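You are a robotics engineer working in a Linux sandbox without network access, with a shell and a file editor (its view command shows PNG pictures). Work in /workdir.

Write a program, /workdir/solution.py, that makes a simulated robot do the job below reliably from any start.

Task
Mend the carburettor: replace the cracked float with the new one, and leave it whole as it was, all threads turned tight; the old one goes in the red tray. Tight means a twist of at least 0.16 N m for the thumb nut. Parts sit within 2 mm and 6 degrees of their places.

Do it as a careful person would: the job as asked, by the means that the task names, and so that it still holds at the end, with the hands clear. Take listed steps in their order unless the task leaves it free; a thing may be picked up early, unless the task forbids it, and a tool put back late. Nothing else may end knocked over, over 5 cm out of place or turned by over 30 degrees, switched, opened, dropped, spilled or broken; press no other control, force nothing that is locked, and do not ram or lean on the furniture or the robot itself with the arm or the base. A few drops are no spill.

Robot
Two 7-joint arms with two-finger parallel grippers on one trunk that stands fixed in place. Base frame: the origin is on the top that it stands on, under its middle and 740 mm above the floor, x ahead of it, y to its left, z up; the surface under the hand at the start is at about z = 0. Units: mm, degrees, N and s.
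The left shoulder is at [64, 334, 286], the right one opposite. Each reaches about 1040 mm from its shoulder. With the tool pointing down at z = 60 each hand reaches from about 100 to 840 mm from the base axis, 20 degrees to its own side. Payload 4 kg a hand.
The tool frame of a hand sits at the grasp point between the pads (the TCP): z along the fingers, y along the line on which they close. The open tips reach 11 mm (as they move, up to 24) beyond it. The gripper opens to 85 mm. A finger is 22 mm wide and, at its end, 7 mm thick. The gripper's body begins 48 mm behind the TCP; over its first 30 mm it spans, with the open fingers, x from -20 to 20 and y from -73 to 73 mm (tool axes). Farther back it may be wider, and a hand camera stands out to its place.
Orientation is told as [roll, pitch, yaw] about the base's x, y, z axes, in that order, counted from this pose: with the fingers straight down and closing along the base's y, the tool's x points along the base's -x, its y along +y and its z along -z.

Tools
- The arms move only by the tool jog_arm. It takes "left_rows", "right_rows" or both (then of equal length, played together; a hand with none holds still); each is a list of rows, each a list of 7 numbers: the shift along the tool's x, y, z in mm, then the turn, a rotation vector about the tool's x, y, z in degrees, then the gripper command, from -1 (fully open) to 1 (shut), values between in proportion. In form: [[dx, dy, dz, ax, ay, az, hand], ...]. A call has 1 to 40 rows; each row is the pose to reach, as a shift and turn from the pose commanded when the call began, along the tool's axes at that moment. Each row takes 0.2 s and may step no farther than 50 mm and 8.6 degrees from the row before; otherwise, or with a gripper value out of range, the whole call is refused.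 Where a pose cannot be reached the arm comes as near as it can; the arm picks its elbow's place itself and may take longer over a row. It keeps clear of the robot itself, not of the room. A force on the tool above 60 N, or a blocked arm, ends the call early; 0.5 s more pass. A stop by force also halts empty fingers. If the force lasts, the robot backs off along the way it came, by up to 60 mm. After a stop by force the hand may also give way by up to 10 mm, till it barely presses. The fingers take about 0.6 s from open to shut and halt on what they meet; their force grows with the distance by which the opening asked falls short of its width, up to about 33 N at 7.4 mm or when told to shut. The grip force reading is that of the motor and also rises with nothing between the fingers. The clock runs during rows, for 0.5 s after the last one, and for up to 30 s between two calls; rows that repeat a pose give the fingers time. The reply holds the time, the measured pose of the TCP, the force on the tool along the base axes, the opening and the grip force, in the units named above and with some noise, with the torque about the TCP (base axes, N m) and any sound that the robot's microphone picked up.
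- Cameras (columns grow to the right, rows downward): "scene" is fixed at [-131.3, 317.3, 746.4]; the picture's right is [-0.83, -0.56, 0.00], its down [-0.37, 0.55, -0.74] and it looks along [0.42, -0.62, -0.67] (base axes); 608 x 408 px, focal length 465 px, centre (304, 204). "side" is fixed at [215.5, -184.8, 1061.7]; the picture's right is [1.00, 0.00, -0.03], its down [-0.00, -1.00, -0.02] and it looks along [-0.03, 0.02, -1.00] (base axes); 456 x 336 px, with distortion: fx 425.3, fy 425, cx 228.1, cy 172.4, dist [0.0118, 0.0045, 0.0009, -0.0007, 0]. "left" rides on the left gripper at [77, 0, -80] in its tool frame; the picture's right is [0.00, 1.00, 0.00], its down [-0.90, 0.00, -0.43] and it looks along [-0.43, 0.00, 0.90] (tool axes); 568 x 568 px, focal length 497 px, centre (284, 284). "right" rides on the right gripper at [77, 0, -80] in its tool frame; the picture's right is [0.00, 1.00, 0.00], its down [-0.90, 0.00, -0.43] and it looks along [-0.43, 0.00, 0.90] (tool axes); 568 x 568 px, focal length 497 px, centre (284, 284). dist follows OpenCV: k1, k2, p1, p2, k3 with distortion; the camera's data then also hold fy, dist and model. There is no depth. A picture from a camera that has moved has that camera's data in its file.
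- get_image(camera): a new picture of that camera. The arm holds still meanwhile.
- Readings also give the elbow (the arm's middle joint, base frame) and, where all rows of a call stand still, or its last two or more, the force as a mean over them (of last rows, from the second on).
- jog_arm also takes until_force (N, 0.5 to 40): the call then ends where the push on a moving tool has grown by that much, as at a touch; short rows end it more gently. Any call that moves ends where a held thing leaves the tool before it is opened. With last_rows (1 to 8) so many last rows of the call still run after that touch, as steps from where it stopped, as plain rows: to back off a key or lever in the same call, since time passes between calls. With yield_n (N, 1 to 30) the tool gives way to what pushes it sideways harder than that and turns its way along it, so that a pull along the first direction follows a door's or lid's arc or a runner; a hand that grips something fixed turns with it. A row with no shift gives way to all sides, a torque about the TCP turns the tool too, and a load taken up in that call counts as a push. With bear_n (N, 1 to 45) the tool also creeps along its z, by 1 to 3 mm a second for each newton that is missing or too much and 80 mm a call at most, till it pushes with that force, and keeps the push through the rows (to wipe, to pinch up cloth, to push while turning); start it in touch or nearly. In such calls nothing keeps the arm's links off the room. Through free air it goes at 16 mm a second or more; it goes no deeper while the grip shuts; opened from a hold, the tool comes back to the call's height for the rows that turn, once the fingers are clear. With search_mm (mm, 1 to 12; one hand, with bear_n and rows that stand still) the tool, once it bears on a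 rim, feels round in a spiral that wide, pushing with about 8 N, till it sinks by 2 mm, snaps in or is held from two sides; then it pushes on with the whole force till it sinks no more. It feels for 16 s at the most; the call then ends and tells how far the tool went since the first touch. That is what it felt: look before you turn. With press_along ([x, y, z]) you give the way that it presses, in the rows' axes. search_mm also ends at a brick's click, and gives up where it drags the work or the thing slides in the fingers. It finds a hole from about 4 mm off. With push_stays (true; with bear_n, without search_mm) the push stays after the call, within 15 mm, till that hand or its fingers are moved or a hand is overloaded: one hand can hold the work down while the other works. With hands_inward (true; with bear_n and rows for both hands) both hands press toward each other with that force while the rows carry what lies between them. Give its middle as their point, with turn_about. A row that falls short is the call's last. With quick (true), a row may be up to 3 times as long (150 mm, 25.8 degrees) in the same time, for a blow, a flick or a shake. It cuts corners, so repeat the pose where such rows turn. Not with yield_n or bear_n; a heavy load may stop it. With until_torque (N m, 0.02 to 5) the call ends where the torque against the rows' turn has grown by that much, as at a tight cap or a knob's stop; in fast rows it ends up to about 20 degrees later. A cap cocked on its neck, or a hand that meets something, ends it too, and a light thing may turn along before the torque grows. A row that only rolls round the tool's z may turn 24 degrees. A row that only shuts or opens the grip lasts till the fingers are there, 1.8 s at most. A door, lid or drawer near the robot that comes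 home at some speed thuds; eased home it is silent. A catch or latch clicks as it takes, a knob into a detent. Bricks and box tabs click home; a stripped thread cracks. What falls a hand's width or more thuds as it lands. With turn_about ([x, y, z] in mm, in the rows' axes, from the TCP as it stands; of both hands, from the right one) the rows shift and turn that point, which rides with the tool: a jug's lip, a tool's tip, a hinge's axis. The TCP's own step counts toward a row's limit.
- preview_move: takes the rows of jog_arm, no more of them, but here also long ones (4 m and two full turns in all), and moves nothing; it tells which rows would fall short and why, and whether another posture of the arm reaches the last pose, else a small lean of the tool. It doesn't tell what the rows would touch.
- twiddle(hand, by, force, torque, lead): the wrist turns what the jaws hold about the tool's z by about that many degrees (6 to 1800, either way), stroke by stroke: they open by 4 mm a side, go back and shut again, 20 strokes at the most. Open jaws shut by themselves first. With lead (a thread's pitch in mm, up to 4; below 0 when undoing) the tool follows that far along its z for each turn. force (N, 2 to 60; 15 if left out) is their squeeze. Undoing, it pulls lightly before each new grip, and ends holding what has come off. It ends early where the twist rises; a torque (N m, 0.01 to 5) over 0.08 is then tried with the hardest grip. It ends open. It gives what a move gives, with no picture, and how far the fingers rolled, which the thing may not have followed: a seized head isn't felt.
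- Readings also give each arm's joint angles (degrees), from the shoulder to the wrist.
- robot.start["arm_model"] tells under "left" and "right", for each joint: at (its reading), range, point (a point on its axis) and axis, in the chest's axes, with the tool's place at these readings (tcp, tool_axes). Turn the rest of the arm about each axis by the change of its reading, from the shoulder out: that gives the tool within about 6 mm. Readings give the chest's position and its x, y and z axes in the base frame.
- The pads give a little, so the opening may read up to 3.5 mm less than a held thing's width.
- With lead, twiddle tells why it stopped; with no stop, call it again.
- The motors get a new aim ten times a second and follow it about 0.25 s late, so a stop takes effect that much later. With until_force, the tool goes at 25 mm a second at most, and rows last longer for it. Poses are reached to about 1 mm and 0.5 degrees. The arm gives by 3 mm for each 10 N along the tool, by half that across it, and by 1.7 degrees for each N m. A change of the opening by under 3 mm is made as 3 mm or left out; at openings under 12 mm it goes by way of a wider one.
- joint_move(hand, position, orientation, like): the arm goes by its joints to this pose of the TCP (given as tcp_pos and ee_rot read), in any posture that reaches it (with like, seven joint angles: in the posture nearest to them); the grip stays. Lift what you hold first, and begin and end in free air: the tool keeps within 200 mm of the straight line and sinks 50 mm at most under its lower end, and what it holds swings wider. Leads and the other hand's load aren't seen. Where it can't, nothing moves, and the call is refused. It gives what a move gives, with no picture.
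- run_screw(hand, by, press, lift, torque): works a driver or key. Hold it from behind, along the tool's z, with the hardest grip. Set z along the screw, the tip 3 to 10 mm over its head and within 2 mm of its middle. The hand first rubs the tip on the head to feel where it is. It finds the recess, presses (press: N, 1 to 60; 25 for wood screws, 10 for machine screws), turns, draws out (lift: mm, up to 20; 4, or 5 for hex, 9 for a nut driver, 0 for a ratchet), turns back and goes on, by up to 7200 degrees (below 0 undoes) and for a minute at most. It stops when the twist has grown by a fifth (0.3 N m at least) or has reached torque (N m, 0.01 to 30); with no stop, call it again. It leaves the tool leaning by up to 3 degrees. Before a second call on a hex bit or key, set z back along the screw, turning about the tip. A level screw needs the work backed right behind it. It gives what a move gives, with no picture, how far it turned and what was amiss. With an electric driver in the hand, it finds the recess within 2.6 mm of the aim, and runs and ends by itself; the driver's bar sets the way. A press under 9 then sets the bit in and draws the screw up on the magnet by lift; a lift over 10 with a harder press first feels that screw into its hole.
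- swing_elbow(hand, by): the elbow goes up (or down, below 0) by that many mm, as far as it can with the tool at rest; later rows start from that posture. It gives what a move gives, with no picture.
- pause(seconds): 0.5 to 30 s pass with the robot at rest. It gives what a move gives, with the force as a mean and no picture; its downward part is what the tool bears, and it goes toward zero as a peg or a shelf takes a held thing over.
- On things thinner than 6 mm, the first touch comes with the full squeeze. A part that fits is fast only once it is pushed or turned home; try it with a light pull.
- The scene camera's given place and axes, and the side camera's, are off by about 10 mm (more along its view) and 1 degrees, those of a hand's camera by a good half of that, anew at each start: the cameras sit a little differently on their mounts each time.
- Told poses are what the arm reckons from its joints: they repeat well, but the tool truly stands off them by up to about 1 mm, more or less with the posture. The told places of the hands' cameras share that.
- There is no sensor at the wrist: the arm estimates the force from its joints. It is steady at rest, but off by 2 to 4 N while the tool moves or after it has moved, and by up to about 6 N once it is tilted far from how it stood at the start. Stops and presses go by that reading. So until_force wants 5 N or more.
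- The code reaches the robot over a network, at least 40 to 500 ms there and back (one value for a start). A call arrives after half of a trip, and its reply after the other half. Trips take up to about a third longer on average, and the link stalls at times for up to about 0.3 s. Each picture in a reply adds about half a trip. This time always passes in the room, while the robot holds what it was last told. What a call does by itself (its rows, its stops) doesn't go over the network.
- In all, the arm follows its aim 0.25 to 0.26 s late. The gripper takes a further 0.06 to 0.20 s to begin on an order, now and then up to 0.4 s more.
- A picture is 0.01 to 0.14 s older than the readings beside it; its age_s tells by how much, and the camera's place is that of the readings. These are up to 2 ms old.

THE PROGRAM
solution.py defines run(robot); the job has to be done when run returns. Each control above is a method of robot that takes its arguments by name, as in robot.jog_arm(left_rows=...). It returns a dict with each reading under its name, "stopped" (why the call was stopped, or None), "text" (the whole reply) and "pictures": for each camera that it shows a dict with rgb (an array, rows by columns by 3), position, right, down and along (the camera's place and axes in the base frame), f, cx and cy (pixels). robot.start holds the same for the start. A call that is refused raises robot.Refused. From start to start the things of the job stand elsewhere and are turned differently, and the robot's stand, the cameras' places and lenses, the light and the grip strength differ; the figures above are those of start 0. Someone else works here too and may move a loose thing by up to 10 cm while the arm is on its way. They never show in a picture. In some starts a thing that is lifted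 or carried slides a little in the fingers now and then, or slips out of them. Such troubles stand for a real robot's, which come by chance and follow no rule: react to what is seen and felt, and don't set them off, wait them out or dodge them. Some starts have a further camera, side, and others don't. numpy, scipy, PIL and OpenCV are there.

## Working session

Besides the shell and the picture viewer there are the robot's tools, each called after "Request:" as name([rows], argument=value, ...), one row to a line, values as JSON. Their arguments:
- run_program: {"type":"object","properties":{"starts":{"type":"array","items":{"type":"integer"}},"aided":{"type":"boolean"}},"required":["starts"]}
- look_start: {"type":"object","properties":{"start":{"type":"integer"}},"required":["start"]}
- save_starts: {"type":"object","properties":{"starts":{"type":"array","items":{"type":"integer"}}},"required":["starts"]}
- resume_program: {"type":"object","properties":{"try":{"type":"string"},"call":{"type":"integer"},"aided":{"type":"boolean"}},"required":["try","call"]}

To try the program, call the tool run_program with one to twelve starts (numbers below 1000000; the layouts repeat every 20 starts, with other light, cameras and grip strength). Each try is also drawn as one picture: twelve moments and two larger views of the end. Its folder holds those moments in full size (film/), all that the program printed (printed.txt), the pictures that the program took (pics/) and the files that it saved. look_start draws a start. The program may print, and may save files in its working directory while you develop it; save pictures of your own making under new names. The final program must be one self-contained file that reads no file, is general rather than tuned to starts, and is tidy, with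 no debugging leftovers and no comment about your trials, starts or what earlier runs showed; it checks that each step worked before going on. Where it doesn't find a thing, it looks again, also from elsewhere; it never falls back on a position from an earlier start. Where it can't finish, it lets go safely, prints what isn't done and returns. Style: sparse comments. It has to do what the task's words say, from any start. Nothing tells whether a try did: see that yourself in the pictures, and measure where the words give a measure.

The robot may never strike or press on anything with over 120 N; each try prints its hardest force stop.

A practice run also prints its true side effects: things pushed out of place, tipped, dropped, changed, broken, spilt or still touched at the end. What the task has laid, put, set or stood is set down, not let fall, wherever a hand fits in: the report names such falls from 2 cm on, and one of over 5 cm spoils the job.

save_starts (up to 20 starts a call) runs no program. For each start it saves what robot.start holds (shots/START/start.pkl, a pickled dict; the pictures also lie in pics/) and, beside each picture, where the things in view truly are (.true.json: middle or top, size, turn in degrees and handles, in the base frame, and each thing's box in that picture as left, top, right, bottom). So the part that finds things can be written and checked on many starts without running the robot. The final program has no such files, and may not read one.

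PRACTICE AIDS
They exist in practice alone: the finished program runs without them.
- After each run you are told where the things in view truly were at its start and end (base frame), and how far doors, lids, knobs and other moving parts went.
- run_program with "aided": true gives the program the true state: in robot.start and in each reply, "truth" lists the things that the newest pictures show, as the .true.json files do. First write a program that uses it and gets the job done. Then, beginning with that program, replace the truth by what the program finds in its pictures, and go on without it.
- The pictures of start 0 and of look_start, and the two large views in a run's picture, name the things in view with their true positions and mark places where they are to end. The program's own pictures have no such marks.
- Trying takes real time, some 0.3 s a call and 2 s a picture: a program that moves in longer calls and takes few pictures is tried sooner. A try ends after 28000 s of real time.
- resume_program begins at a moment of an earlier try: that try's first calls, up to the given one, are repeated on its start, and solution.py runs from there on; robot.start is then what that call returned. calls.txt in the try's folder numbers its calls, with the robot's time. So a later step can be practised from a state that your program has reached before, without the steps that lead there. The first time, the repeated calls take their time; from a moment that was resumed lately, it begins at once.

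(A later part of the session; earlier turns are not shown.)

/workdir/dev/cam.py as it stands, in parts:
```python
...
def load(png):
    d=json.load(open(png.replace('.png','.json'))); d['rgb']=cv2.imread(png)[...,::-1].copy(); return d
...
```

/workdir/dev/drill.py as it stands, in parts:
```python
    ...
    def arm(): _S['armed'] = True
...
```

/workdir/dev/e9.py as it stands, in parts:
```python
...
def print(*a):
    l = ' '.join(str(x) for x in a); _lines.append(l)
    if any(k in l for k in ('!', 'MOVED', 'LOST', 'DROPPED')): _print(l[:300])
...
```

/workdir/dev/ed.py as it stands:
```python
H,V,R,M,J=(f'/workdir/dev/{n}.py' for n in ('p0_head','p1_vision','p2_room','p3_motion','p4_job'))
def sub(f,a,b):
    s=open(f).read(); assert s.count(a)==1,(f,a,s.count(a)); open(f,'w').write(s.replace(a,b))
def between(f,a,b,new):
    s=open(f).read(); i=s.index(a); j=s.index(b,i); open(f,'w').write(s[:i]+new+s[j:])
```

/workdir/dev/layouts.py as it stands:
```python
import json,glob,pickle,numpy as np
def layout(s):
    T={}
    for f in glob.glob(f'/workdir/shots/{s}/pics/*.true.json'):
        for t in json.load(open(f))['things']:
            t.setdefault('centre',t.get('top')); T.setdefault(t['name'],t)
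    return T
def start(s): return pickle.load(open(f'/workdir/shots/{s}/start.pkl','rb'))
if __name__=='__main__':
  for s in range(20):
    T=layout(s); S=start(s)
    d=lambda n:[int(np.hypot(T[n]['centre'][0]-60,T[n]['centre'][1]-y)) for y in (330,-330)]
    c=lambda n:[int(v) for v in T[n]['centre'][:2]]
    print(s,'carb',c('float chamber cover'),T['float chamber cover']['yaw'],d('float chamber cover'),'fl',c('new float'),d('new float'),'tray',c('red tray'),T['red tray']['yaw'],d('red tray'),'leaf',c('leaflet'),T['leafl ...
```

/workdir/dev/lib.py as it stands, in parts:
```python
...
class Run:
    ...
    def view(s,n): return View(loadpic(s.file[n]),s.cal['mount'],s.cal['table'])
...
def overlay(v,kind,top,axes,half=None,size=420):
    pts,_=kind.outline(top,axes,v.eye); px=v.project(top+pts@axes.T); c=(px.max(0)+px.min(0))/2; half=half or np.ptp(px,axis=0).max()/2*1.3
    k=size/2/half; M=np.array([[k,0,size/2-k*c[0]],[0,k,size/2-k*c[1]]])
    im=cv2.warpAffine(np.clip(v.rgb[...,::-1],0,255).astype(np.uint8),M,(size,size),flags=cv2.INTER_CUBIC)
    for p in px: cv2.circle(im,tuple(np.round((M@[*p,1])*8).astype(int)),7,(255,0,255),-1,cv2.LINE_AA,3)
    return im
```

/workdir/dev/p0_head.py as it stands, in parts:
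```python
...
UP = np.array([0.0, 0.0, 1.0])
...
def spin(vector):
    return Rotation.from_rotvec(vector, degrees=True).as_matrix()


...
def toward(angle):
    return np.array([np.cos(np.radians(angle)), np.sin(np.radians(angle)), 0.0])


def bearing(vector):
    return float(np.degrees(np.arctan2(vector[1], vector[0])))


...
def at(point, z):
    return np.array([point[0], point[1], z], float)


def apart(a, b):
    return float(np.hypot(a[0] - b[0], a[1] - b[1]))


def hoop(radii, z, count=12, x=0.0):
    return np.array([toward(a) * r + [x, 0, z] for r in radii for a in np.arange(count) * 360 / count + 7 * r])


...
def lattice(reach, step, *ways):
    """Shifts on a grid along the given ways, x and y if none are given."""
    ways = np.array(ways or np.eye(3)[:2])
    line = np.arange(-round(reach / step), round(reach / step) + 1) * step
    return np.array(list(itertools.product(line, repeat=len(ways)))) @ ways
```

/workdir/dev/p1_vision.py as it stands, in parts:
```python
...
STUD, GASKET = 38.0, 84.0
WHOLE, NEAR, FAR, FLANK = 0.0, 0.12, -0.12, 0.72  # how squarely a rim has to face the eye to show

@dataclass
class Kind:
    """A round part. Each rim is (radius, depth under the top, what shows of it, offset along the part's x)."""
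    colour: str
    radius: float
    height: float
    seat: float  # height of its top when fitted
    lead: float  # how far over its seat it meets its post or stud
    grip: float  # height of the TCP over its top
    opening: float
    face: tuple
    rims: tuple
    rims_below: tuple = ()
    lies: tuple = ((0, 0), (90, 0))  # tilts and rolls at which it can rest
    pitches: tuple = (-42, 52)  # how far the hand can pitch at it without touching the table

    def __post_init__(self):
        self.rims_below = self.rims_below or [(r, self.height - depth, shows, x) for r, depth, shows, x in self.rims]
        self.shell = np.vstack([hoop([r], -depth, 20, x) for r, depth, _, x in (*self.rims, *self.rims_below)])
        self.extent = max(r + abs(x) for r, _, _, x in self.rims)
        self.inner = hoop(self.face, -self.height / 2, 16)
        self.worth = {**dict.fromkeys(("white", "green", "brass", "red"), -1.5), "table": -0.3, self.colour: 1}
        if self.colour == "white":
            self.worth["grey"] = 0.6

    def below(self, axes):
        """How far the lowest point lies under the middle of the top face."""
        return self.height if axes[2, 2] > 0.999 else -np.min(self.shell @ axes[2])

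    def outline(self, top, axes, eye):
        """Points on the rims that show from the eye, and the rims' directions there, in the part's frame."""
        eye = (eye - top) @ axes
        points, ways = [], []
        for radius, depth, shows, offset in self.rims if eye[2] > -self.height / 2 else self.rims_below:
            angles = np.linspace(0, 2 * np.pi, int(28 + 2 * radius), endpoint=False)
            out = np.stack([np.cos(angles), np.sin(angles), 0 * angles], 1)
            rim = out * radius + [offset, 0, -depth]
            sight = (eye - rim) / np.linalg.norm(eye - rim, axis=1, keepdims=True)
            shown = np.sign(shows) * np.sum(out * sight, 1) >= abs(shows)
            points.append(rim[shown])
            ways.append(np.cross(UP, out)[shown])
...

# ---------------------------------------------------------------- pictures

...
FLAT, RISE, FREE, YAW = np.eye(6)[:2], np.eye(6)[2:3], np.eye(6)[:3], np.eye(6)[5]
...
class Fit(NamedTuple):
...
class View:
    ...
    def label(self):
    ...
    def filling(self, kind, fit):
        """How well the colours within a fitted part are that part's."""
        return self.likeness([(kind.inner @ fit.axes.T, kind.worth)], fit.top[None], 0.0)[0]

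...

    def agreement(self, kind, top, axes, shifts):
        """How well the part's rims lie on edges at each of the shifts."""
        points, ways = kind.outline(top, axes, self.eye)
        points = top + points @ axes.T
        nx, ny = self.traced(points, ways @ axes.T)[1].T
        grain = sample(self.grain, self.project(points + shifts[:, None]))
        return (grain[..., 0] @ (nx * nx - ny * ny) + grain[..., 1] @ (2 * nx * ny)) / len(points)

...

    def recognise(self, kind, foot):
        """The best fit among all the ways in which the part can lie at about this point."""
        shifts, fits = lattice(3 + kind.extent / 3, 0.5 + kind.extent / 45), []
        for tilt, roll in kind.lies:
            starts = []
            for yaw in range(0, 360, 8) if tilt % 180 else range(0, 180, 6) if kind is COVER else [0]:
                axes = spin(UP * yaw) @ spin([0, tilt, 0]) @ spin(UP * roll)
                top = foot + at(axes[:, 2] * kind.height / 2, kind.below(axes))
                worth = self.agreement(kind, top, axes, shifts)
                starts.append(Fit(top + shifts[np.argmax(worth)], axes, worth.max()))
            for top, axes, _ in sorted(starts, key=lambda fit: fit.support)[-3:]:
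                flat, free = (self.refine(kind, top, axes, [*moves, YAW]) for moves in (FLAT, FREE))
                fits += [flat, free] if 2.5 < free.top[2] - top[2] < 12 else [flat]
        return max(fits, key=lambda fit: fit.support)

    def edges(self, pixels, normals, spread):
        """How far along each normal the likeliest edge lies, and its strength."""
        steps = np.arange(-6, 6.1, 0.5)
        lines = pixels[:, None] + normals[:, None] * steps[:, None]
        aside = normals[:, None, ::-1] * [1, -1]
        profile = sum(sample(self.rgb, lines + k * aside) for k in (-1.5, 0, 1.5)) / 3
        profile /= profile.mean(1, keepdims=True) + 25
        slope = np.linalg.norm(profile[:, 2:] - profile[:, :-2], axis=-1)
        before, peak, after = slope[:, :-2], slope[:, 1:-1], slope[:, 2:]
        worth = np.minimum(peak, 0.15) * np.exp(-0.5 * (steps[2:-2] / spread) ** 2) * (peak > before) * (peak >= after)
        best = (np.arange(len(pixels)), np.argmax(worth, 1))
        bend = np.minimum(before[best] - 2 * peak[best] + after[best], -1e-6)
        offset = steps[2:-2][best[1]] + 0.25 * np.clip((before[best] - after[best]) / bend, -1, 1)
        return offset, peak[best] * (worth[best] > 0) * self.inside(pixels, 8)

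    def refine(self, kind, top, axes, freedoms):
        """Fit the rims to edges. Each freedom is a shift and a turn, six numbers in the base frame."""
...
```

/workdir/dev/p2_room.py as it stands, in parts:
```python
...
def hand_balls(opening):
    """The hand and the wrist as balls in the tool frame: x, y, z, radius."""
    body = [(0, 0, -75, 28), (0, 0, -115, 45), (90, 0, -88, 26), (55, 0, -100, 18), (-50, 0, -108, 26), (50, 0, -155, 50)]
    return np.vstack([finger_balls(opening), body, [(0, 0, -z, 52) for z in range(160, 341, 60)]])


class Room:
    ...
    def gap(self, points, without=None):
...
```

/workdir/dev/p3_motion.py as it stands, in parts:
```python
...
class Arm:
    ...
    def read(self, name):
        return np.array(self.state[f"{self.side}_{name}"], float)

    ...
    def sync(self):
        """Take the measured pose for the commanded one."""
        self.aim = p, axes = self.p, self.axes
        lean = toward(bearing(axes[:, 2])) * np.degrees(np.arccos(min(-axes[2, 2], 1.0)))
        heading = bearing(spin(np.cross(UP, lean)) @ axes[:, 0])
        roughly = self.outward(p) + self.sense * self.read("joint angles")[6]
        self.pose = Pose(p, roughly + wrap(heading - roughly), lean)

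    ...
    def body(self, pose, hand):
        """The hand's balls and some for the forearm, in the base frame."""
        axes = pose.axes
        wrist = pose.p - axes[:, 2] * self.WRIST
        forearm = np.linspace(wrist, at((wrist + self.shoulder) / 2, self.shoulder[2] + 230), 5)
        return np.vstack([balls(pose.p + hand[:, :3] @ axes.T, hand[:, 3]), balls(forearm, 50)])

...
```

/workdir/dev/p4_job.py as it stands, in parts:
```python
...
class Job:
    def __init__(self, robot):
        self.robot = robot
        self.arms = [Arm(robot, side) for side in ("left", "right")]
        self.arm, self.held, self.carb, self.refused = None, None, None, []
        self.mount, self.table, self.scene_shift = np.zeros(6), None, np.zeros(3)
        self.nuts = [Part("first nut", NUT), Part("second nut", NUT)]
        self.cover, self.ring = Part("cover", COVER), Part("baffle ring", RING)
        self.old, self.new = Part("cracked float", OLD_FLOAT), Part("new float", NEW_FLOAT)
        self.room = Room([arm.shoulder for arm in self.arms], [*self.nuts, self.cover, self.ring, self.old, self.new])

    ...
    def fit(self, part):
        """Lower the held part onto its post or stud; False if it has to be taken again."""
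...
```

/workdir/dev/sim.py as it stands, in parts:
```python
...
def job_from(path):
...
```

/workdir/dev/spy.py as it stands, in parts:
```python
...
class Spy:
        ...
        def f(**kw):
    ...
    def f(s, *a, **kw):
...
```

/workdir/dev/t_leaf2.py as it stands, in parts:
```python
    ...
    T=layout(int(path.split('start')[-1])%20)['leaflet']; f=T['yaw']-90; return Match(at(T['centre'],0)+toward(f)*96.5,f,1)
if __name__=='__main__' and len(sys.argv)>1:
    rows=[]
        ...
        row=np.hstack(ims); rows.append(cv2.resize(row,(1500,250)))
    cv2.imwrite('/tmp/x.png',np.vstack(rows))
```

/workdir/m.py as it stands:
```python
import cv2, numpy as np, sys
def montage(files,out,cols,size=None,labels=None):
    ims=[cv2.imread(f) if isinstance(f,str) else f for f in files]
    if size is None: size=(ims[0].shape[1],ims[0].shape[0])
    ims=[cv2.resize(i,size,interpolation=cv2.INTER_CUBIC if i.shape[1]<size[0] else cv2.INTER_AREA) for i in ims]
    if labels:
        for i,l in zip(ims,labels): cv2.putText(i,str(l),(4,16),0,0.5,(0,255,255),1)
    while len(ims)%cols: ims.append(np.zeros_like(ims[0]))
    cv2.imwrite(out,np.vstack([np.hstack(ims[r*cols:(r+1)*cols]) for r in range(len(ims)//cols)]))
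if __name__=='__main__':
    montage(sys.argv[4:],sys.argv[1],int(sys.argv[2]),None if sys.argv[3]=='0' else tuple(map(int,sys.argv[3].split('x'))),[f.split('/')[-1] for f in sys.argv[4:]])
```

```bash
cd /workdir && awk '$1>=196 && $1<=208' runs/023_start68/notes.txt | sed 's/  */ /g' | cut -c1-200; python - <<'EOF'
exec(open('/workdir/dev/sim.py').read())
J=job_from('runs/023_start68'); L=Run('runs/023_start68').D['log']
for e in L[198:204]:
    if e['call']=='jog_arm':
        o=e['out']; J.arm.state=o; J.arm.sync(); b=J.arm.body(J.arm.pose,hand_balls(32)); g=J.room.gap(b[:,:3])-b[:,3]; k=np.argsort(g[20:])[:2]+20
        print(e['n'],o['right_tcp_pos'],round(J.arm.pose.pitch),o['right_elbow'],b[k].round(),g[k].round())
print(J.room.leaflet,layout(8)['leaflet'])
T=[t for t in L[-1]['out'].get('truth') or []]; print([ (t['name'],t.get('centre')) for e in L[250:300] for t in (e['out'].get('truth') or []) if t['name']=='leaflet'][:1])
EOF
```

```text
 196 411.9 . travel P[ 394.1 -159.9 126.5] h27 l0 p0 -> True at [ 394.1 -159.3 125.6] err [ 0. 0.6 -0.9] tw -0 w 32.0 F [ 0.5 -1.2 0.7] g 0.2 J [ 22 24 -7 115 4 42 -4]
 198 412.7 . recognise [ 378.9 -168.1 0. ] F[ 380.4 -166.4 14. ] t0 s0.98
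 198 412.7 < find second nut [ 385.9 -164.6 182.3] -> None top [ 380.4 -166.4 14. ] tilt 0 line None true [381.0, -167.0, 7.0] yaw -3.0 tilt 0
 198 412.7 > take second nut
 199 421.3 . travel P[ 391.4 -170. 74.1] h162 l40 p40 -> True at [ 391.3 -169.9 73.8] err [-0.1 0.1 -0.3] tw 136 w 32.0 F [3.1 1.5 3. ] g 0.1 J [-14 61 -46 88 14 76 131]
 201 422.1 . measure second nut 14 -> True top [ 381.1 -166.5 14. ] yaw 0.0 s1.00 true [381.0, -167.0, 7.0] yaw -3.0 tilt 0
 203 426.3 ! jog_arm the right forearm leant on something, up to 6 N
 203 426.3 . feel 29.1 10 -> True at [ 392.5 -169.4 28.8] err [ 0.4 0.6 -0.3] tw 136 w 32.0 F [1.3 2.4 2.4] g 0.0 J [-13 66 -44 88 16 72 131]
 207 430.6 . settle -> None at [ 392.1 -170.5 29.7] err [-0. -0.5 0.6] tw 136 w 32.0 F [-0.1 2.9 2.1] g 0.1 J [-13 66 -44 88 16 72 131]
 208 431.8 . shut kind -> True at [ 392.1 -170.5 29.7] err [-0. -0.5 0.6] tw 136 w 22.7 F [0.4 2.7 2. ] g 35.9 J [-13 66 -44 88 16 72 131]
 208 431.8 < take second nut -> True 
 208 431.8 > lay_aside second nut
199 [391.3, -169.9, 73.8] 40 [413.9, -426.9, 493.2] [[ 380. -167.  199.   26.]
 [ 437. -185.  131.   28.]] [35. 40.]
200 [391.4, -170.0, 74.2] 40 [413.0, -427.1, 493.0] [[ 379. -167.  199.   26.]
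 [ 437. -185.  132.   28.]] [35. 40.]
202 [391.4, -170.0, 74.2] 40 [413.0, -427.1, 493.0] [[ 379. -167.  199.   26.]
 [ 437. -185.  132.   28.]] [35. 40.]
203 [392.5, -169.4, 28.8] 40 [429.9, -424.3, 462.9] [[ 381. -166.  154.   26.]
 [ 495. -203.   79.   26.]] [ 9. 12.]
204 [392.0, -170.8, 28.6] 40 [430.1, -425.1, 462.9] [[ 380. -168.  154.   26.]
 [ 494. -204.   79.   26.]] [ 9. 12.]
Match(place=array([529.87, -74.78,   0.  ]), yaw=160.33333333333331, score=0.582) {'name': 'leaflet', 'centre': [623.0, -108.0, 133.0], 'size': [420.0, 193.0, 265.0], 'yaw': -110.0, 'tilt': 0, 'foot_top_z': [0.0, 265.0], 'box': [62, 119, 207, 283]}
[('leaflet', [628.0, -111.0, 133.0])]
```

```bash
cd /workdir && cat > /tmp/e.py <<'EOF'
exec(open('/workdir/dev/ed.py').read())
between(V,'@dataclass\nclass Kind','# ---------------------------------------------------------------- pictures','''@dataclass
class Kind:
    """A round part. Depths count from its top face down, offsets along its x."""
    colour: str
    seat: float  # height of its top when fitted
    lead: float  # how far over its seat it meets its post or stud
    grip: float  # height of the TCP over its top
    opening: float
    face: tuple  # two radii within its top face
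    barrels: tuple  # its body: radius, depth from, depth to, offset
    rims: tuple  # its edges as seen from above: radius, depth, what shows of it, offset
    rims_below: tuple = ()
    lies: tuple = ((0, 0), (90, 0))  # tilts and rolls at which it can rest
    pitches: tuple = (-42, 52)  # how far the hand can pitch at it without touching the table

    def __post_init__(self):
        self.radius, _, self.height, _ = np.max(self.barrels, 0)
        self.extent = max(r + abs(x) for r, _, _, x in self.barrels)
        self.rims_below = self.rims_below or [(r, self.height - depth, shows, x) for r, depth, shows, x in self.rims]
        self.shell = np.vstack([hoop([r], -depth, 20, x) for r, *depths, x in self.barrels for depth in depths])
        self.inner = hoop(self.face, -self.height / 2, 16)
        self.worth = {**dict.fromkeys(("white", "green", "brass", "red"), -1.5), "table": -0.3, self.colour: 1}
        if self.colour == "white":
            self.worth["grey"] = 0.6

    def below(self, axes):
        """How far the lowest point lies under the middle of the top face."""
        return self.height if axes[2, 2] > 0.999 else -np.min(self.shell @ axes[2])

    def outline(self, top, axes, eye):
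        """Points on the edges that show from the eye, and the edges' directions there, in the part's frame."""
        eye = (eye - top) @ axes
        steepness = (eye[2] + self.height / 2) / np.linalg.norm(eye)
        if abs(steepness) < 0.55:
            return self.profile(eye)
        return rim_points(self.rims if steepness > 0 else self.rims_below, eye)

    def profile(self, eye):
        """The outline as seen from the side: the barrels' ends and flanks, where no barrel hides them."""
        points, ways = rim_points([(r, depth, WHOLE, x) for r, *depths, x in self.barrels for depth in depths], eye, 0.4)
        for (radius, first, last, x), side in itertools.product(self.barrels, (90, -90)):
            flank = at(toward(bearing(eye - [x, 0, 0]) + side) * radius + [x, 0, 0], 0) - UP * np.arange(first + 0.7, last, 1.2)[:, None]
            points, ways = np.vstack([points, flank]), np.vstack([ways, np.tile(UP, (len(flank), 1))])
        rays = points[:, None] + (eye - points)[:, None] / np.linalg.norm(eye) * np.geomspace(1, 70, 14)[:, None]
        hidden = [(np.hypot(rays[..., 0] - x, rays[..., 1]) < r - 0.15) & (-rays[..., 2] > first) & (-rays[..., 2] < last)
                  for r, first, last, x in self.barrels]
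        shown = ~np.any(hidden, axis=(0, 2))
        return points[shown], ways[shown]


def rim_points(rims, eye, density=1.0):
    points, ways = [], []
    for radius, depth, shows, offset in rims:
        angles = np.linspace(0, 2 * np.pi, int(28 * density + 2 * radius), endpoint=False)
        out = np.stack([np.cos(angles), np.sin(angles), 0 * angles], 1)
        rim = out * radius + [offset, 0, -depth]
        sight = (eye - rim) / np.linalg.norm(eye - rim, axis=1, keepdims=True)
        shown = np.sign(shows) * np.sum(out * sight, 1) >= abs(shows)
        points.append(rim[shown])
        ways.append(np.cross(UP, out)[shown])
    return np.vstack(points), np.vstack(ways)


def ears(*rims):
    return [(radius, depth, WHOLE, x) for radius, depth in rims for x in (STUD, -STUD)]


NUT = Kind(
    "brass", seat=134.0, lead=9.5, grip=12.5, opening=32.0, face=(4.5, 10),
    barrels=((11.3, 0, 9.2, 0), (6.7, 9.2, 14, 0)),
    rims=((10.7, 0, WHOLE, 0), (3.22, 0, WHOLE, 0), (11.2, 9.2, NEAR, 0), (6.7, 14, FLANK, 0)),
    rims_below=((6.7, 14, WHOLE, 0), (3.22, 14, WHOLE, 0), (10.7, 9.2, WHOLE, 0), (11.2, 0, NEAR, 0)),
    lies=((0, 0), (47, 0), (90, 0), (180, 0)))
COVER = Kind(
    "white", seat=120.0, lead=45.5, grip=2.0, opening=85.0, face=(9, 24),
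    barrels=((28, 0.5, 36, 0), (7.7, 0, 36, STUD), (7.7, 0, 36, -STUD), (6.5, -4, 0.5, 0)),
    rims=((25.75, 0, WHOLE, 0), (27.75, 1.9, NEAR, 0), (28, 36, FLANK, 0), *ears((7.55, 0), (3.5, 0.9))),
    rims_below=((27.8, 36, WHOLE, 0), (25, 36, WHOLE, 0), (25, 3, FAR, 0), (27.75, 1.9, FLANK, 0), *ears((7.55, 36), (3.5, 35.1))),
    lies=((0, 0), (90, 57), (90, -57), (180, 0)), pitches=(-55, 68))
RING = Kind(
    "white", seat=114.0, lead=8.6, grip=15.5, opening=40.0, face=(7, 12),
    barrels=((13.5, 0, 9, 0),),
    rims=((13.4, 0, WHOLE, 0), (4.85, 0.5, WHOLE, 0), (13.5, 8.1, NEAR, 0)))
NEW_FLOAT = Kind(
    "brass", seat=102.0, lead=30.0, grip=8.0, opening=58.0, face=(11, 18),
    barrels=((22, 2.5, 15.5, 0), (19.5, 0, 18, 0)),
    rims=((19.5, 0, WHOLE, 0), (22, 2.5, NEAR, 0), (21.9, 15.5, NEAR, 0), (9.65, 0, WHOLE, 0), (8.05, 1.8, FAR, 0)))
OLD_FLOAT = replace(NEW_FLOAT, colour="brown")


''')
between(V,'    def recognise(','    def edges(','''    def guesses(self, kind, foot, tilt, roll, lift):
        """The likeliest poses for a part that lies in one way, at some height over a point on the line of sight."""
        foot = foot + (self.eye - foot) * lift / (self.eye - foot)[2]
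        shifts, found = lattice(3 + kind.extent / 2, 0.5 + kind.extent / 45), []
        for yaw in range(0, 360, 8) if tilt % 180 else range(0, 180, 6) if kind is COVER else [0]:
            axes = spin(UP * yaw) @ spin([0, tilt, 0]) @ spin(UP * roll)
            top = foot + at(axes[:, 2] * kind.height / 2, kind.below(axes))
            worth = self.agreement(kind, top, axes, shifts)
            found.append(Fit(top + shifts[np.argmax(worth)], axes, worth.max()))
        return sorted(found, key=lambda fit: fit.support)[-3:]

    def recognise(self, kind, foot):
        """The best fit among the ways in which the part can lie at about this point, or lean on something there."""
        resting = [fit for lie in kind.lies for fit in self.guesses(kind, foot, *lie, 0)]
        fits = [self.refine(kind, top, axes, [*FLAT, YAW]) for top, axes, _ in resting]
        if max(fit.support for fit in fits) < 0.9:
            for tilt, lift in ((0, 10), (0, 20), (0, 30), (20, 0), (45, 0)):
                resting += self.guesses(kind, foot, tilt, 0, lift)
            for top, axes, _ in resting:
                top, axes, support = self.refine(kind, *self.refine(kind, top, axes, np.eye(6))[:2], np.eye(6))
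                if top[2] - kind.below(axes) > foot[2] - 5:
                    fits.append(Fit(top, axes, support - 0.08))
        return max(fits, key=lambda fit: fit.support - (self.filling(kind, fit) < 0.2))

''')
EOF
python /tmp/e.py; cat > dev/t_rec.py <<'EOF'
exec(open('/workdir/dev/lib.py').read())
import re,time
TN={'first nut':('thumb nut',NUT),'second nut':('thumb nut',NUT),'cover':('float chamber cover',COVER),'baffle ring':('baffle ring',RING),'cracked float':('cracked float',OLD_FLOAT),'new float':('new float',NEW_FLOAT)}
def cases(paths):
    for path in paths:
        R=Run(path); L=R.D['log']; name=None
        for l in open(path+'/notes.txt'):
            m=re.search(r'> find (.*?) \[',l)
            if m: name=m[1]
            m=re.search(r'^ *(\d+) .*\. recognise \[([^\]]*)\].* s([\d.]+)',l)
            if m and int(m[1]) in R.file:
                n=int(m[1]); foot=np.array(m[2].split(),float); tn,kind=TN[name]
                ts=[t for e in L[max(n-4,0):n+1] for t in e['out'].get('truth') or [] if t['name']==tn and 'centre' in t and np.linalg.norm(np.array(t['centre'])-foot-UP*10)<42]
                yield path,R,n,name,kind,foot,ts[-1] if ts else None,float(m[3])
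if __name__=='__main__':
    half=int(sys.argv[1]); out=[]
    for i,(path,R,n,name,kind,foot,t,old) in enumerate(cases(sys.argv[2:])):
        if i%2!=half or (t is None and (foot[0]<100 or i%4>1)): continue
        v=R.view(n); t0=time.process_time(); f=v.recognise(kind,foot); c=f.top-f.axes[:,2]*kind.height/2; tilt=np.degrees(np.arccos(np.clip(f.axes[2,2],-1,1)))
        out.append(dict(path=path,n=n,name=name,fit=tuple(f),t=t,old=old,fill=v.filling(kind,f),err=t and np.linalg.norm(c-t['centre']),tilt=tilt,cpu=time.process_time()-t0,foot=foot))
    pickle.dump(out,open(f'/tmp/rec{half}.pkl','wb'))
EOF
cat > dev/t_rec2.py <<'EOF'
exec(open('/workdir/dev/t_rec.py').read().split("if __name__")[0])
O=sorted(pickle.load(open('/tmp/rec0.pkl','rb'))+pickle.load(open('/tmp/rec1.pkl','rb')),key=lambda o:(o['path'],o['n']))
ok=0; ims=[]
for o in O:
    t=o['t']; s=o['fit'][2]; sym=o['name'] in('baffle ring','cracked float','new float')
    dt=t and (min(abs(o['tilt']-t['tilt']),abs(180-o['tilt']-t['tilt'])) if sym else abs(o['tilt']-t['tilt']))
    good=t and o['err']<6 and dt<10 and s>.7 and o['fill']>.2
    ok+=bool(good)
    if (t and not good) or (not t and s>.6 and o['fill']>.2):
        print(o['path'][-2:],o['n'],o['name'][:9],'POS' if t else 'neg',f"s{s:.2f} old{o['old']:.2f} fill{o['fill']:.2f} tilt{o['tilt']:.0f}",t and f"err{o['err']:.0f} T{t['tilt']} off{apart(t['centre'],o['foot']):.0f}")
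        im=overlay(Run(o['path']).view(o['n']),TN[o['name']][1],*o['fit'][:2],size=250); cv2.putText(im,f"{o['path'][-2:]}:{o['n']}",(3,14),0,.5,(0,255,255)); ims.append(im)
print('good',ok,'of',sum(bool(o['t']) for o in O),'neg',sum(not o['t'] for o in O),'cpu',np.percentile([o['cpu'] for o in O],[50,100]))
ims=ims[:24]
while len(ims)%6: ims.append(0*ims[0])
cv2.imwrite('/tmp/x.png',np.vstack([np.hstack(ims[i:i+6]) for i in range(0,len(ims),6)]))
EOF
export OMP_NUM_THREADS=1 OPENBLAS_NUM_THREADS=1; time (python dev/t_rec.py 0 runs/023_* & python dev/t_rec.py 1 runs/023_*; wait); python dev/t_rec2.py
```

```text
60 473 cover POS s0.48 old0.40 fill1.00 tilt90 err3 T90 off7
60 559 baffle ri neg s0.98 old0.98 fill0.93 tilt0 None
60 599 new float neg s0.98 old0.98 fill1.00 tilt0 None
60 700 second nu neg s0.84 old0.85 fill1.00 tilt90 None
60 717 second nu neg s0.98 old0.97 fill0.91 tilt180 None
61 408 cover POS s0.61 old0.76 fill0.99 tilt90 err2 T90 off13
61 423 cover POS s0.58 old0.71 fill0.81 tilt90 err2 T90 off20
61 429 cover POS s0.63 old0.70 fill0.80 tilt90 err4 T90 off3
61 616 baffle ri neg s0.98 old0.98 fill0.90 tilt0 None
62 348 new float neg s0.96 old0.96 fill1.00 tilt0 None
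62 576 baffle ri neg s0.66 old0.62 fill0.92 tilt85 None
62 671 baffle ri neg s0.67 old0.55 fill0.94 tilt90 None
65 357 cracked f POS s0.40 old0.41 fill0.73 tilt19 err27 T0 off26
65 364 cracked f POS s0.43 old0.54 fill0.81 tilt0 err33 T0 off31
65 390 cracked f POS s0.42 old0.38 fill0.11 tilt90 err21 T0 off28
66 424 cover POS s0.44 old0.64 fill0.94 tilt90 err2 T90 off12
66 433 cover POS s0.49 old0.49 fill0.99 tilt90 err9 T90 off24
66 443 cover POS s0.45 old0.59 fill0.97 tilt89 err6 T90 off8
66 638 second nu neg s0.90 old0.91 fill0.91 tilt180 None
68 394 new float neg s0.99 old0.99 fill0.94 tilt0 None
68 471 baffle ri neg s0.75 old0.64 fill0.83 tilt90 None
68 579 new float neg s0.98 old0.98 fill0.94 tilt0 None
69 130 first nut POS s0.65 old0.65 fill0.81 tilt47 err3 T90 off3
69 639 cover POS s0.64 old0.47 fill0.84 tilt90 err3 T90 off28
69 642 cover POS s0.56 old0.86 fill0.80 tilt90 err4 T90 off9
69 648 cover POS s0.63 old0.80 fill0.84 tilt90 err3 T90 off24
70 242 cover POS s0.59 old0.61 fill1.00 tilt89 err3 T90 off11
70 255 cover POS s0.66 old0.59 fill1.00 tilt90 err3 T90 off15
70 258 cover POS s0.50 old0.61 fill1.00 tilt89 err3 T90 off17
70 335 cover POS s0.64 old0.58 fill1.00 tilt90 err3 T90 off14
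70 338 cover POS s0.54 old0.61 fill1.00 tilt89 err5 T90 off20
good 74 of 93 neg 44 cpu [0.75 6.94]
real	2m37.912s
user	4m38.364s
sys	0m21.142s
```

View /tmp/x.png

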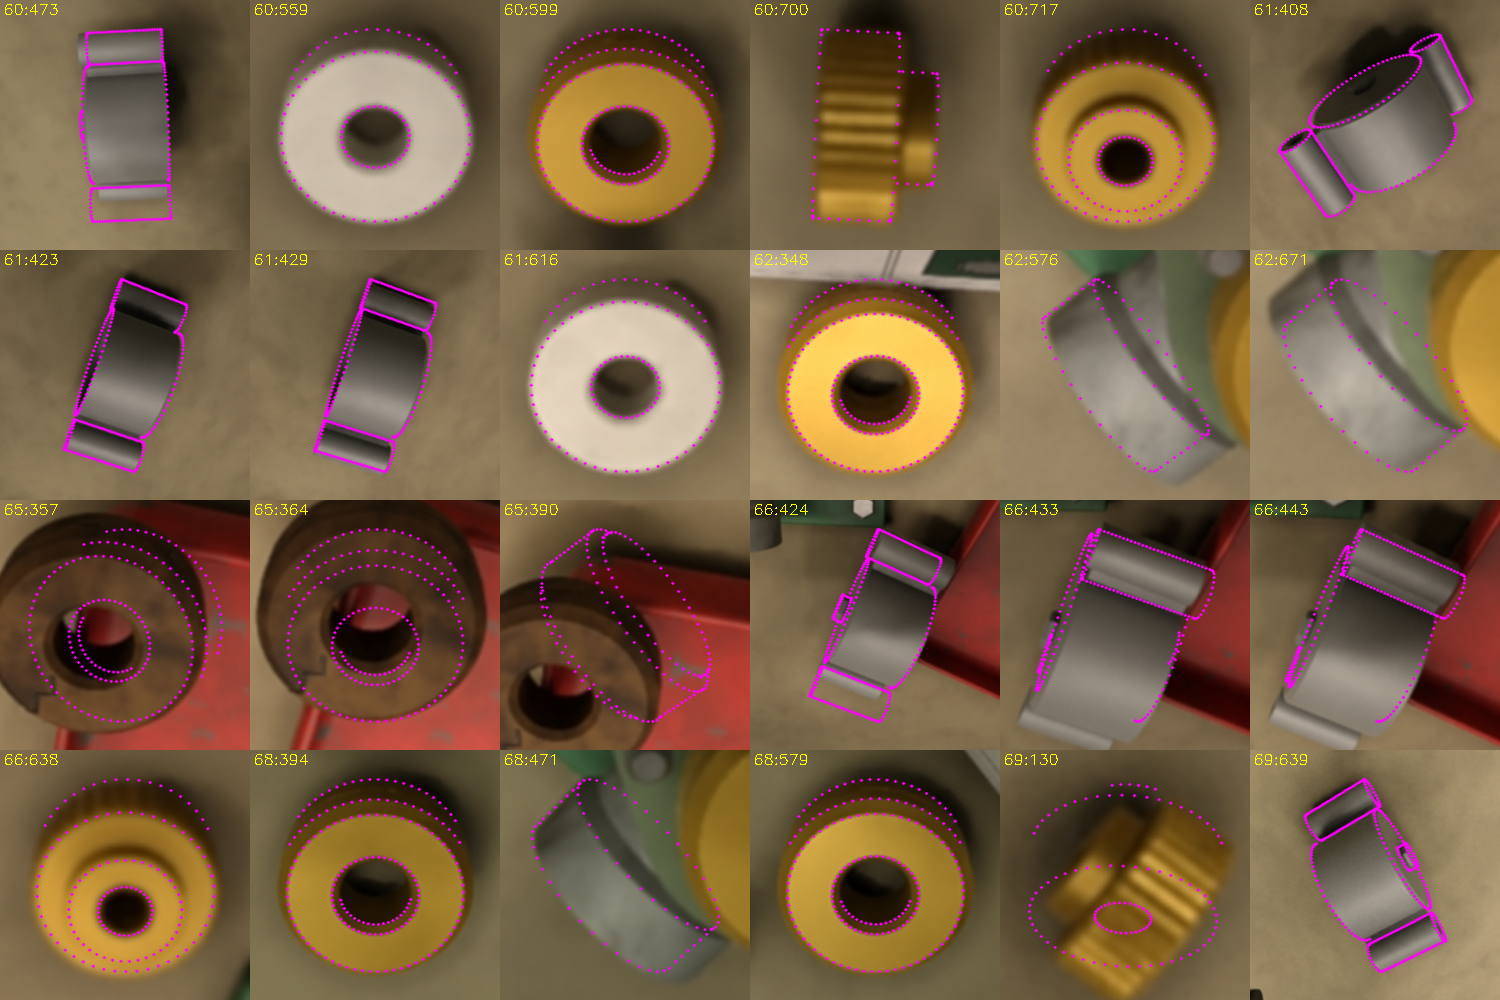

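```bash
cd /workdir && cat > /tmp/e.py <<'EOF'
exec(open('/workdir/dev/ed.py').read())
sub(V,'for yaw in range(0, 360, 8) if tilt % 180 else range(0, 180, 6) if kind is COVER else [0]:','for yaw in range(0, 360 if tilt % 180 else 180, 5) if kind is COVER else range(0, 360 if tilt % 180 else 1, 9):')
sub(V,'resting = [fit for lie in kind.lies for fit in self.guesses(kind, foot, *lie, 0)]','resting = [fit for lie in kind.lies if lie[0] % 180 == 0 or foot[2] < 50 for fit in self.guesses(kind, foot, *lie, 0)]')
EOF
python /tmp/e.py; cat > /tmp/t.py <<'EOF'
exec(open('/workdir/dev/t_rec.py').read().split("if __name__")[0])
ims=[]
def shrink(v,k):
    v.rgb=cv2.GaussianBlur(cv2.resize(v.rgb,None,fx=1/k,fy=1/k,interpolation=cv2.INTER_AREA),(0,0),.65); v.f/=k; v.middle=(v.middle+.5)/k-.5; v.labels=v.label()
for path,R,n,name,kind,foot,t,old in cases(sorted(glob.glob('runs/023_*'))+['runs/022_start6','runs/022_start49']):
    if kind is COVER and t and t['tilt']>10 and (path[-2:],n) in (('60',473),('61',408),('61',423),('66',424),('66',433),('66',443),('69',639),('69',642),('70',242),('70',258),('49',229),('t6',410),('t6',426)) or (path[-2:],n)==('69',130):
        v=R.view(n)
        if kind is COVER: shrink(v,1.86)
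        t0=time.process_time(); f=v.recognise(kind,foot); c=f.top-f.axes[:,2]*kind.height/2
        print(path[-2:],n,round(f.support,2),round(v.filling(kind,f),2),round(np.linalg.norm(c-t['centre'])),t['tilt'],f.axes[2].round(2),round(time.process_time()-t0,1)); ims.append(overlay(v,kind,*f[:2],size=250))
while len(ims)%6: ims.append(0*ims[0])
cv2.imwrite('/tmp/x.png',np.vstack([np.hstack(ims[i:i+6]) for i in range(0,len(ims),6)]))
O=pickle.load(open('/tmp/rec0.pkl','rb'))+pickle.load(open('/tmp/rec1.pkl','rb'))
for nm in ('nut','ring','float','cover'):
    print(nm,sorted((o['t']['tilt'],round(o['fit'][2],2)) for o in O if o['t'] and nm in o['name'] and 10<o['t']['tilt']<170))
EOF
python /tmp/t.py
```

```text
60 473 0.76 1.0 9 90 [-0.53  0.85 -0.04] 9.3
61 408 0.71 1.0 2 90 [-0.54  0.84  0.  ] 9.5
61 423 0.75 0.85 3 90 [-0.44  0.9   0.  ] 9.2
66 424 0.62 0.95 2 90 [-0.4  -0.91  0.01] 9.3
66 433 0.73 1.0 8 90 [-0.54 -0.84  0.  ] 9.3
66 443 0.66 0.98 5 90 [-0.39 -0.91  0.12] 8.9
69 130 0.65 0.77 4 90 [-0.73  0.    0.68] 0.6
69 639 0.74 0.85 3 90 [-0.47 -0.88  0.02] 9.5
69 642 0.64 0.8 4 90 [-0.54 -0.84  0.  ] 9.6
70 242 0.65 1.0 3 90 [-0.48 -0.88  0.01] 9.5
70 258 0.68 1.0 4 90 [-0.54 -0.84  0.  ] 9.2
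t6 410 0.9 0.76 2 180 [-0.  0. -1.] 8.9
t6 426 0.89 0.82 2 180 [-0.  0. -1.] 9.4
49 229 0.93 0.57 3 180 [-0.  0. -1.] 4.6
nut [(90, np.float64(0.65)), (90, np.float64(0.77)), (90, np.float64(0.79)), (90, np.float64(0.81)), (90, np.float64(0.85))]
ring []
float [(14, np.float64(0.89)), (14, np.float64(0.89)), (90, np.float64(0.84)), (90, np.float64(0.93)), (90, np.float64(0.94))]
cover [(90, np.float64(0.44)), (90, np.float64(0.45)), (90, np.float64(0.48)), (90, np.float64(0.49)), (90, np.float64(0.5)), (90, np.float64(0.54)), (90, np.float64(0.56)), (90, np.float64(0.58)), (90, np.float64(0.59)), (90, np.float64(0.61)), (90, np.float64(0.63)), (90, np.float64(0.63)), (90, np.float64(0.64)), (90, np.float64(0.64)), (90, np.float64(0.66))]
```

View /tmp/x.png

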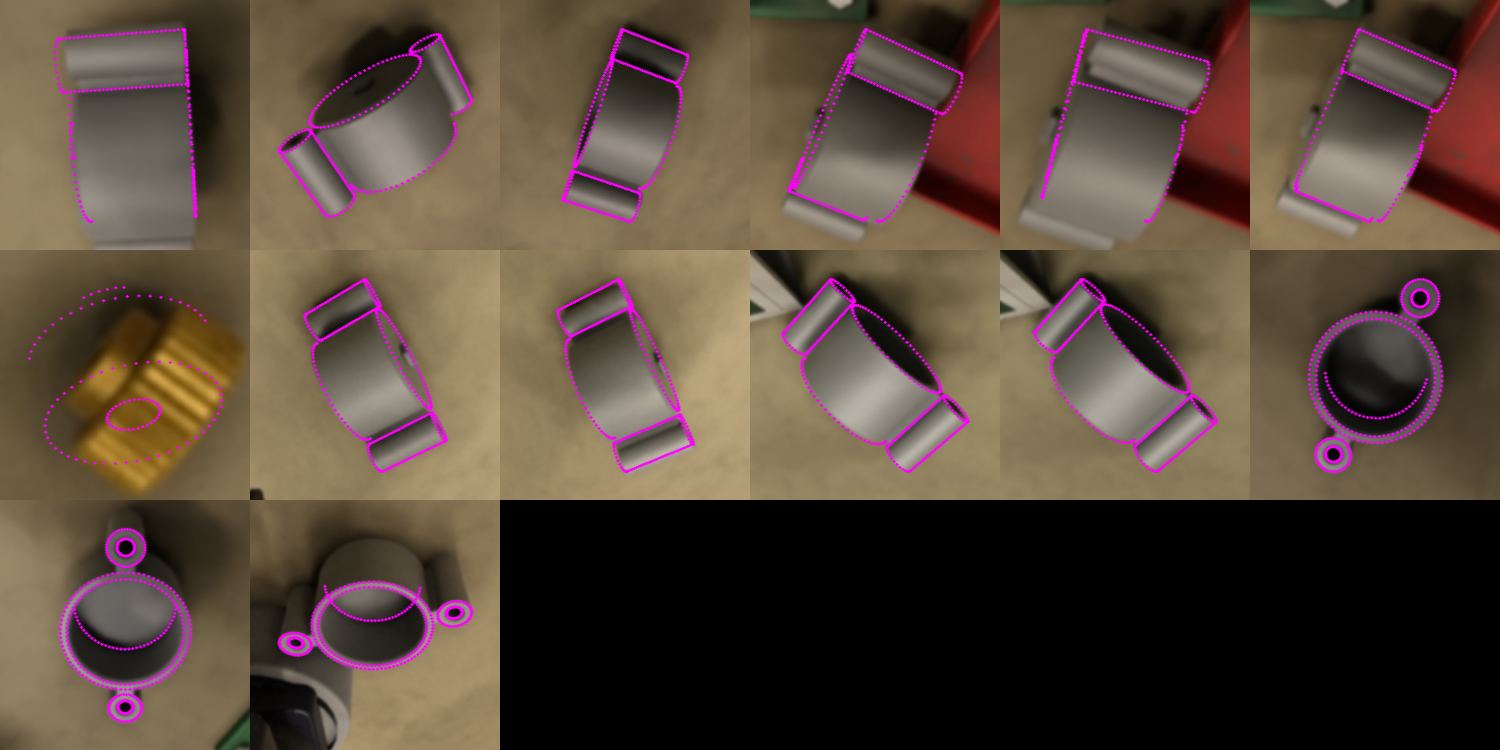

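```bash
cd /workdir && cat > /tmp/e.py <<'EOF'
exec(open('/workdir/dev/ed.py').read())
sub(V,'lies=((0, 0), (90, 57), (90, -57), (180, 0))','lies=((0, 0), (90, 58), (90, 79), (90, 101), (90, 122), (180, 0))')
sub(V,'self.inner = hoop(self.face, -self.height / 2, 16)','self.inner = np.vstack([hoop(self.face, -self.height / 2, 24), 0.88 * self.shell[::2] - 0.06 * self.height * UP])')
sub(V,'''    def agreement(self, kind, top, axes, shifts):
        """How well the part's rims lie on edges at each of the shifts."""
        points, ways = kind.outline(top, axes, self.eye)
''','''    def agreement(self, kind, top, axes, shifts, every=1):
        """How well the part's outline lies on edges at each of the shifts."""
        points, ways = (a[::every] for a in kind.outline(top, axes, self.eye))
''')
sub(V,'worth = self.agreement(kind, top, axes, shifts)\n','worth = self.agreement(kind, top, axes, shifts, 1 + int(kind.extent / 12))\n')
sub(V,'fits = [self.refine(kind, top, axes, [*FLAT, YAW]) for top, axes, _ in resting]','fits = [self.refine(kind, top, axes, [*FLAT, YAW, [0, 0, 0, *axes[:, 2]]]) for top, axes, _ in resting]')
sub(V,'''        return max(fits, key=lambda fit: fit.support - (self.filling(kind, fit) < 0.2))
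''','''        return max((fit._replace(support=fit.support - 0.35 * (1 - self.filling(kind, fit))) for fit in fits), key=lambda fit: fit.support)
''')
EOF
python /tmp/e.py; python - <<'EOF'
s=open('/workdir/dev/t_rec.py').read()
s=s.replace("if __name__","""def shrink(v,k):
    v.rgb=cv2.GaussianBlur(cv2.resize(v.rgb,None,fx=1/k,fy=1/k,interpolation=cv2.INTER_AREA),(0,0),.65); v.f/=k; v.middle=(v.middle+.5)/k-.5; v.labels=v.label()
def vw(R,n,kind,foot):
    v=R.view(n)
    if kind is COVER and np.linalg.norm(v.eye-foot)<330: shrink(v,1.86)
    return v
if __name__""").replace("v=R.view(n); t0","v=vw(R,n,kind,foot); t0").replace("or (t is None and (foot[0]<100 or i%4>1))","or (t is None and foot[0]<100)")
open('/workdir/dev/t_rec.py','w').write(s)
s=open('/workdir/dev/t_rec2.py').read()
s=s.replace("s>.7 and o['fill']>.2","s>.62").replace("(not t and s>.6 and o['fill']>.2)","(not t and .5<s and o['old']<.8)").replace("Run(o['path']).view(o['n'])","vw(Run(o['path']),o['n'],TN[o['name']][1],o['foot'])")
s+='''
for nm in ('nut','ring','float','cover'):
    print(nm,' '.join(f"{a}:{b:.2f}" for a,b in sorted((o['t']['tilt'],o['fit'][2]) for o in O if o['t'] and nm in o['name'] and (10<o['t']['tilt']<170 or o['fit'][2]<.8))))
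'''
open('/workdir/dev/t_rec2.py','w').write(s)
EOF
export OMP_NUM_THREADS=1 OPENBLAS_NUM_THREADS=1; (python dev/t_rec.py 0 runs/023_* & python dev/t_rec.py 1 runs/023_*; wait); python dev/t_rec2.py
```

```text
60 473 cover POS s0.74 old0.40 fill0.97 tilt92 err8 T90 off7
60 510 cover neg s0.71 old0.43 fill0.92 tilt93 None
65 357 cracked f POS s0.38 old0.41 fill0.90 tilt11 err1 T0 off26
65 364 cracked f POS s0.39 old0.54 fill0.95 tilt5 err10 T0 off31
65 390 cracked f POS s0.12 old0.38 fill0.22 tilt90 err21 T0 off28
65 401 cracked f neg s0.86 old0.54 fill0.95 tilt0 None
66 436 cover neg s0.69 old0.37 fill0.97 tilt90 None
68 374 new float neg s0.84 old0.66 fill1.00 tilt90 None
70 324 cover neg s0.52 old0.25 fill1.00 tilt82 None
70 327 cover neg s0.51 old0.24 fill1.00 tilt82 None
good 89 of 93 neg 91 cpu [0.34 3.61]
nut 90:0.63 90:0.71 90:0.78 90:0.79 90:0.82
ring 
float 0:0.12 0:0.38 0:0.39 0:0.69 0:0.75 14:0.87 14:0.88 90:0.84 90:0.90 90:0.94
cover 0:0.74 0:0.75 0:0.77 0:0.78 90:0.62 90:0.63 90:0.65 90:0.66 90:0.66 90:0.66 90:0.68 90:0.68 90:0.70 90:0.71 90:0.72 90:0.73 90:0.73 90:0.74 90:0.74
```

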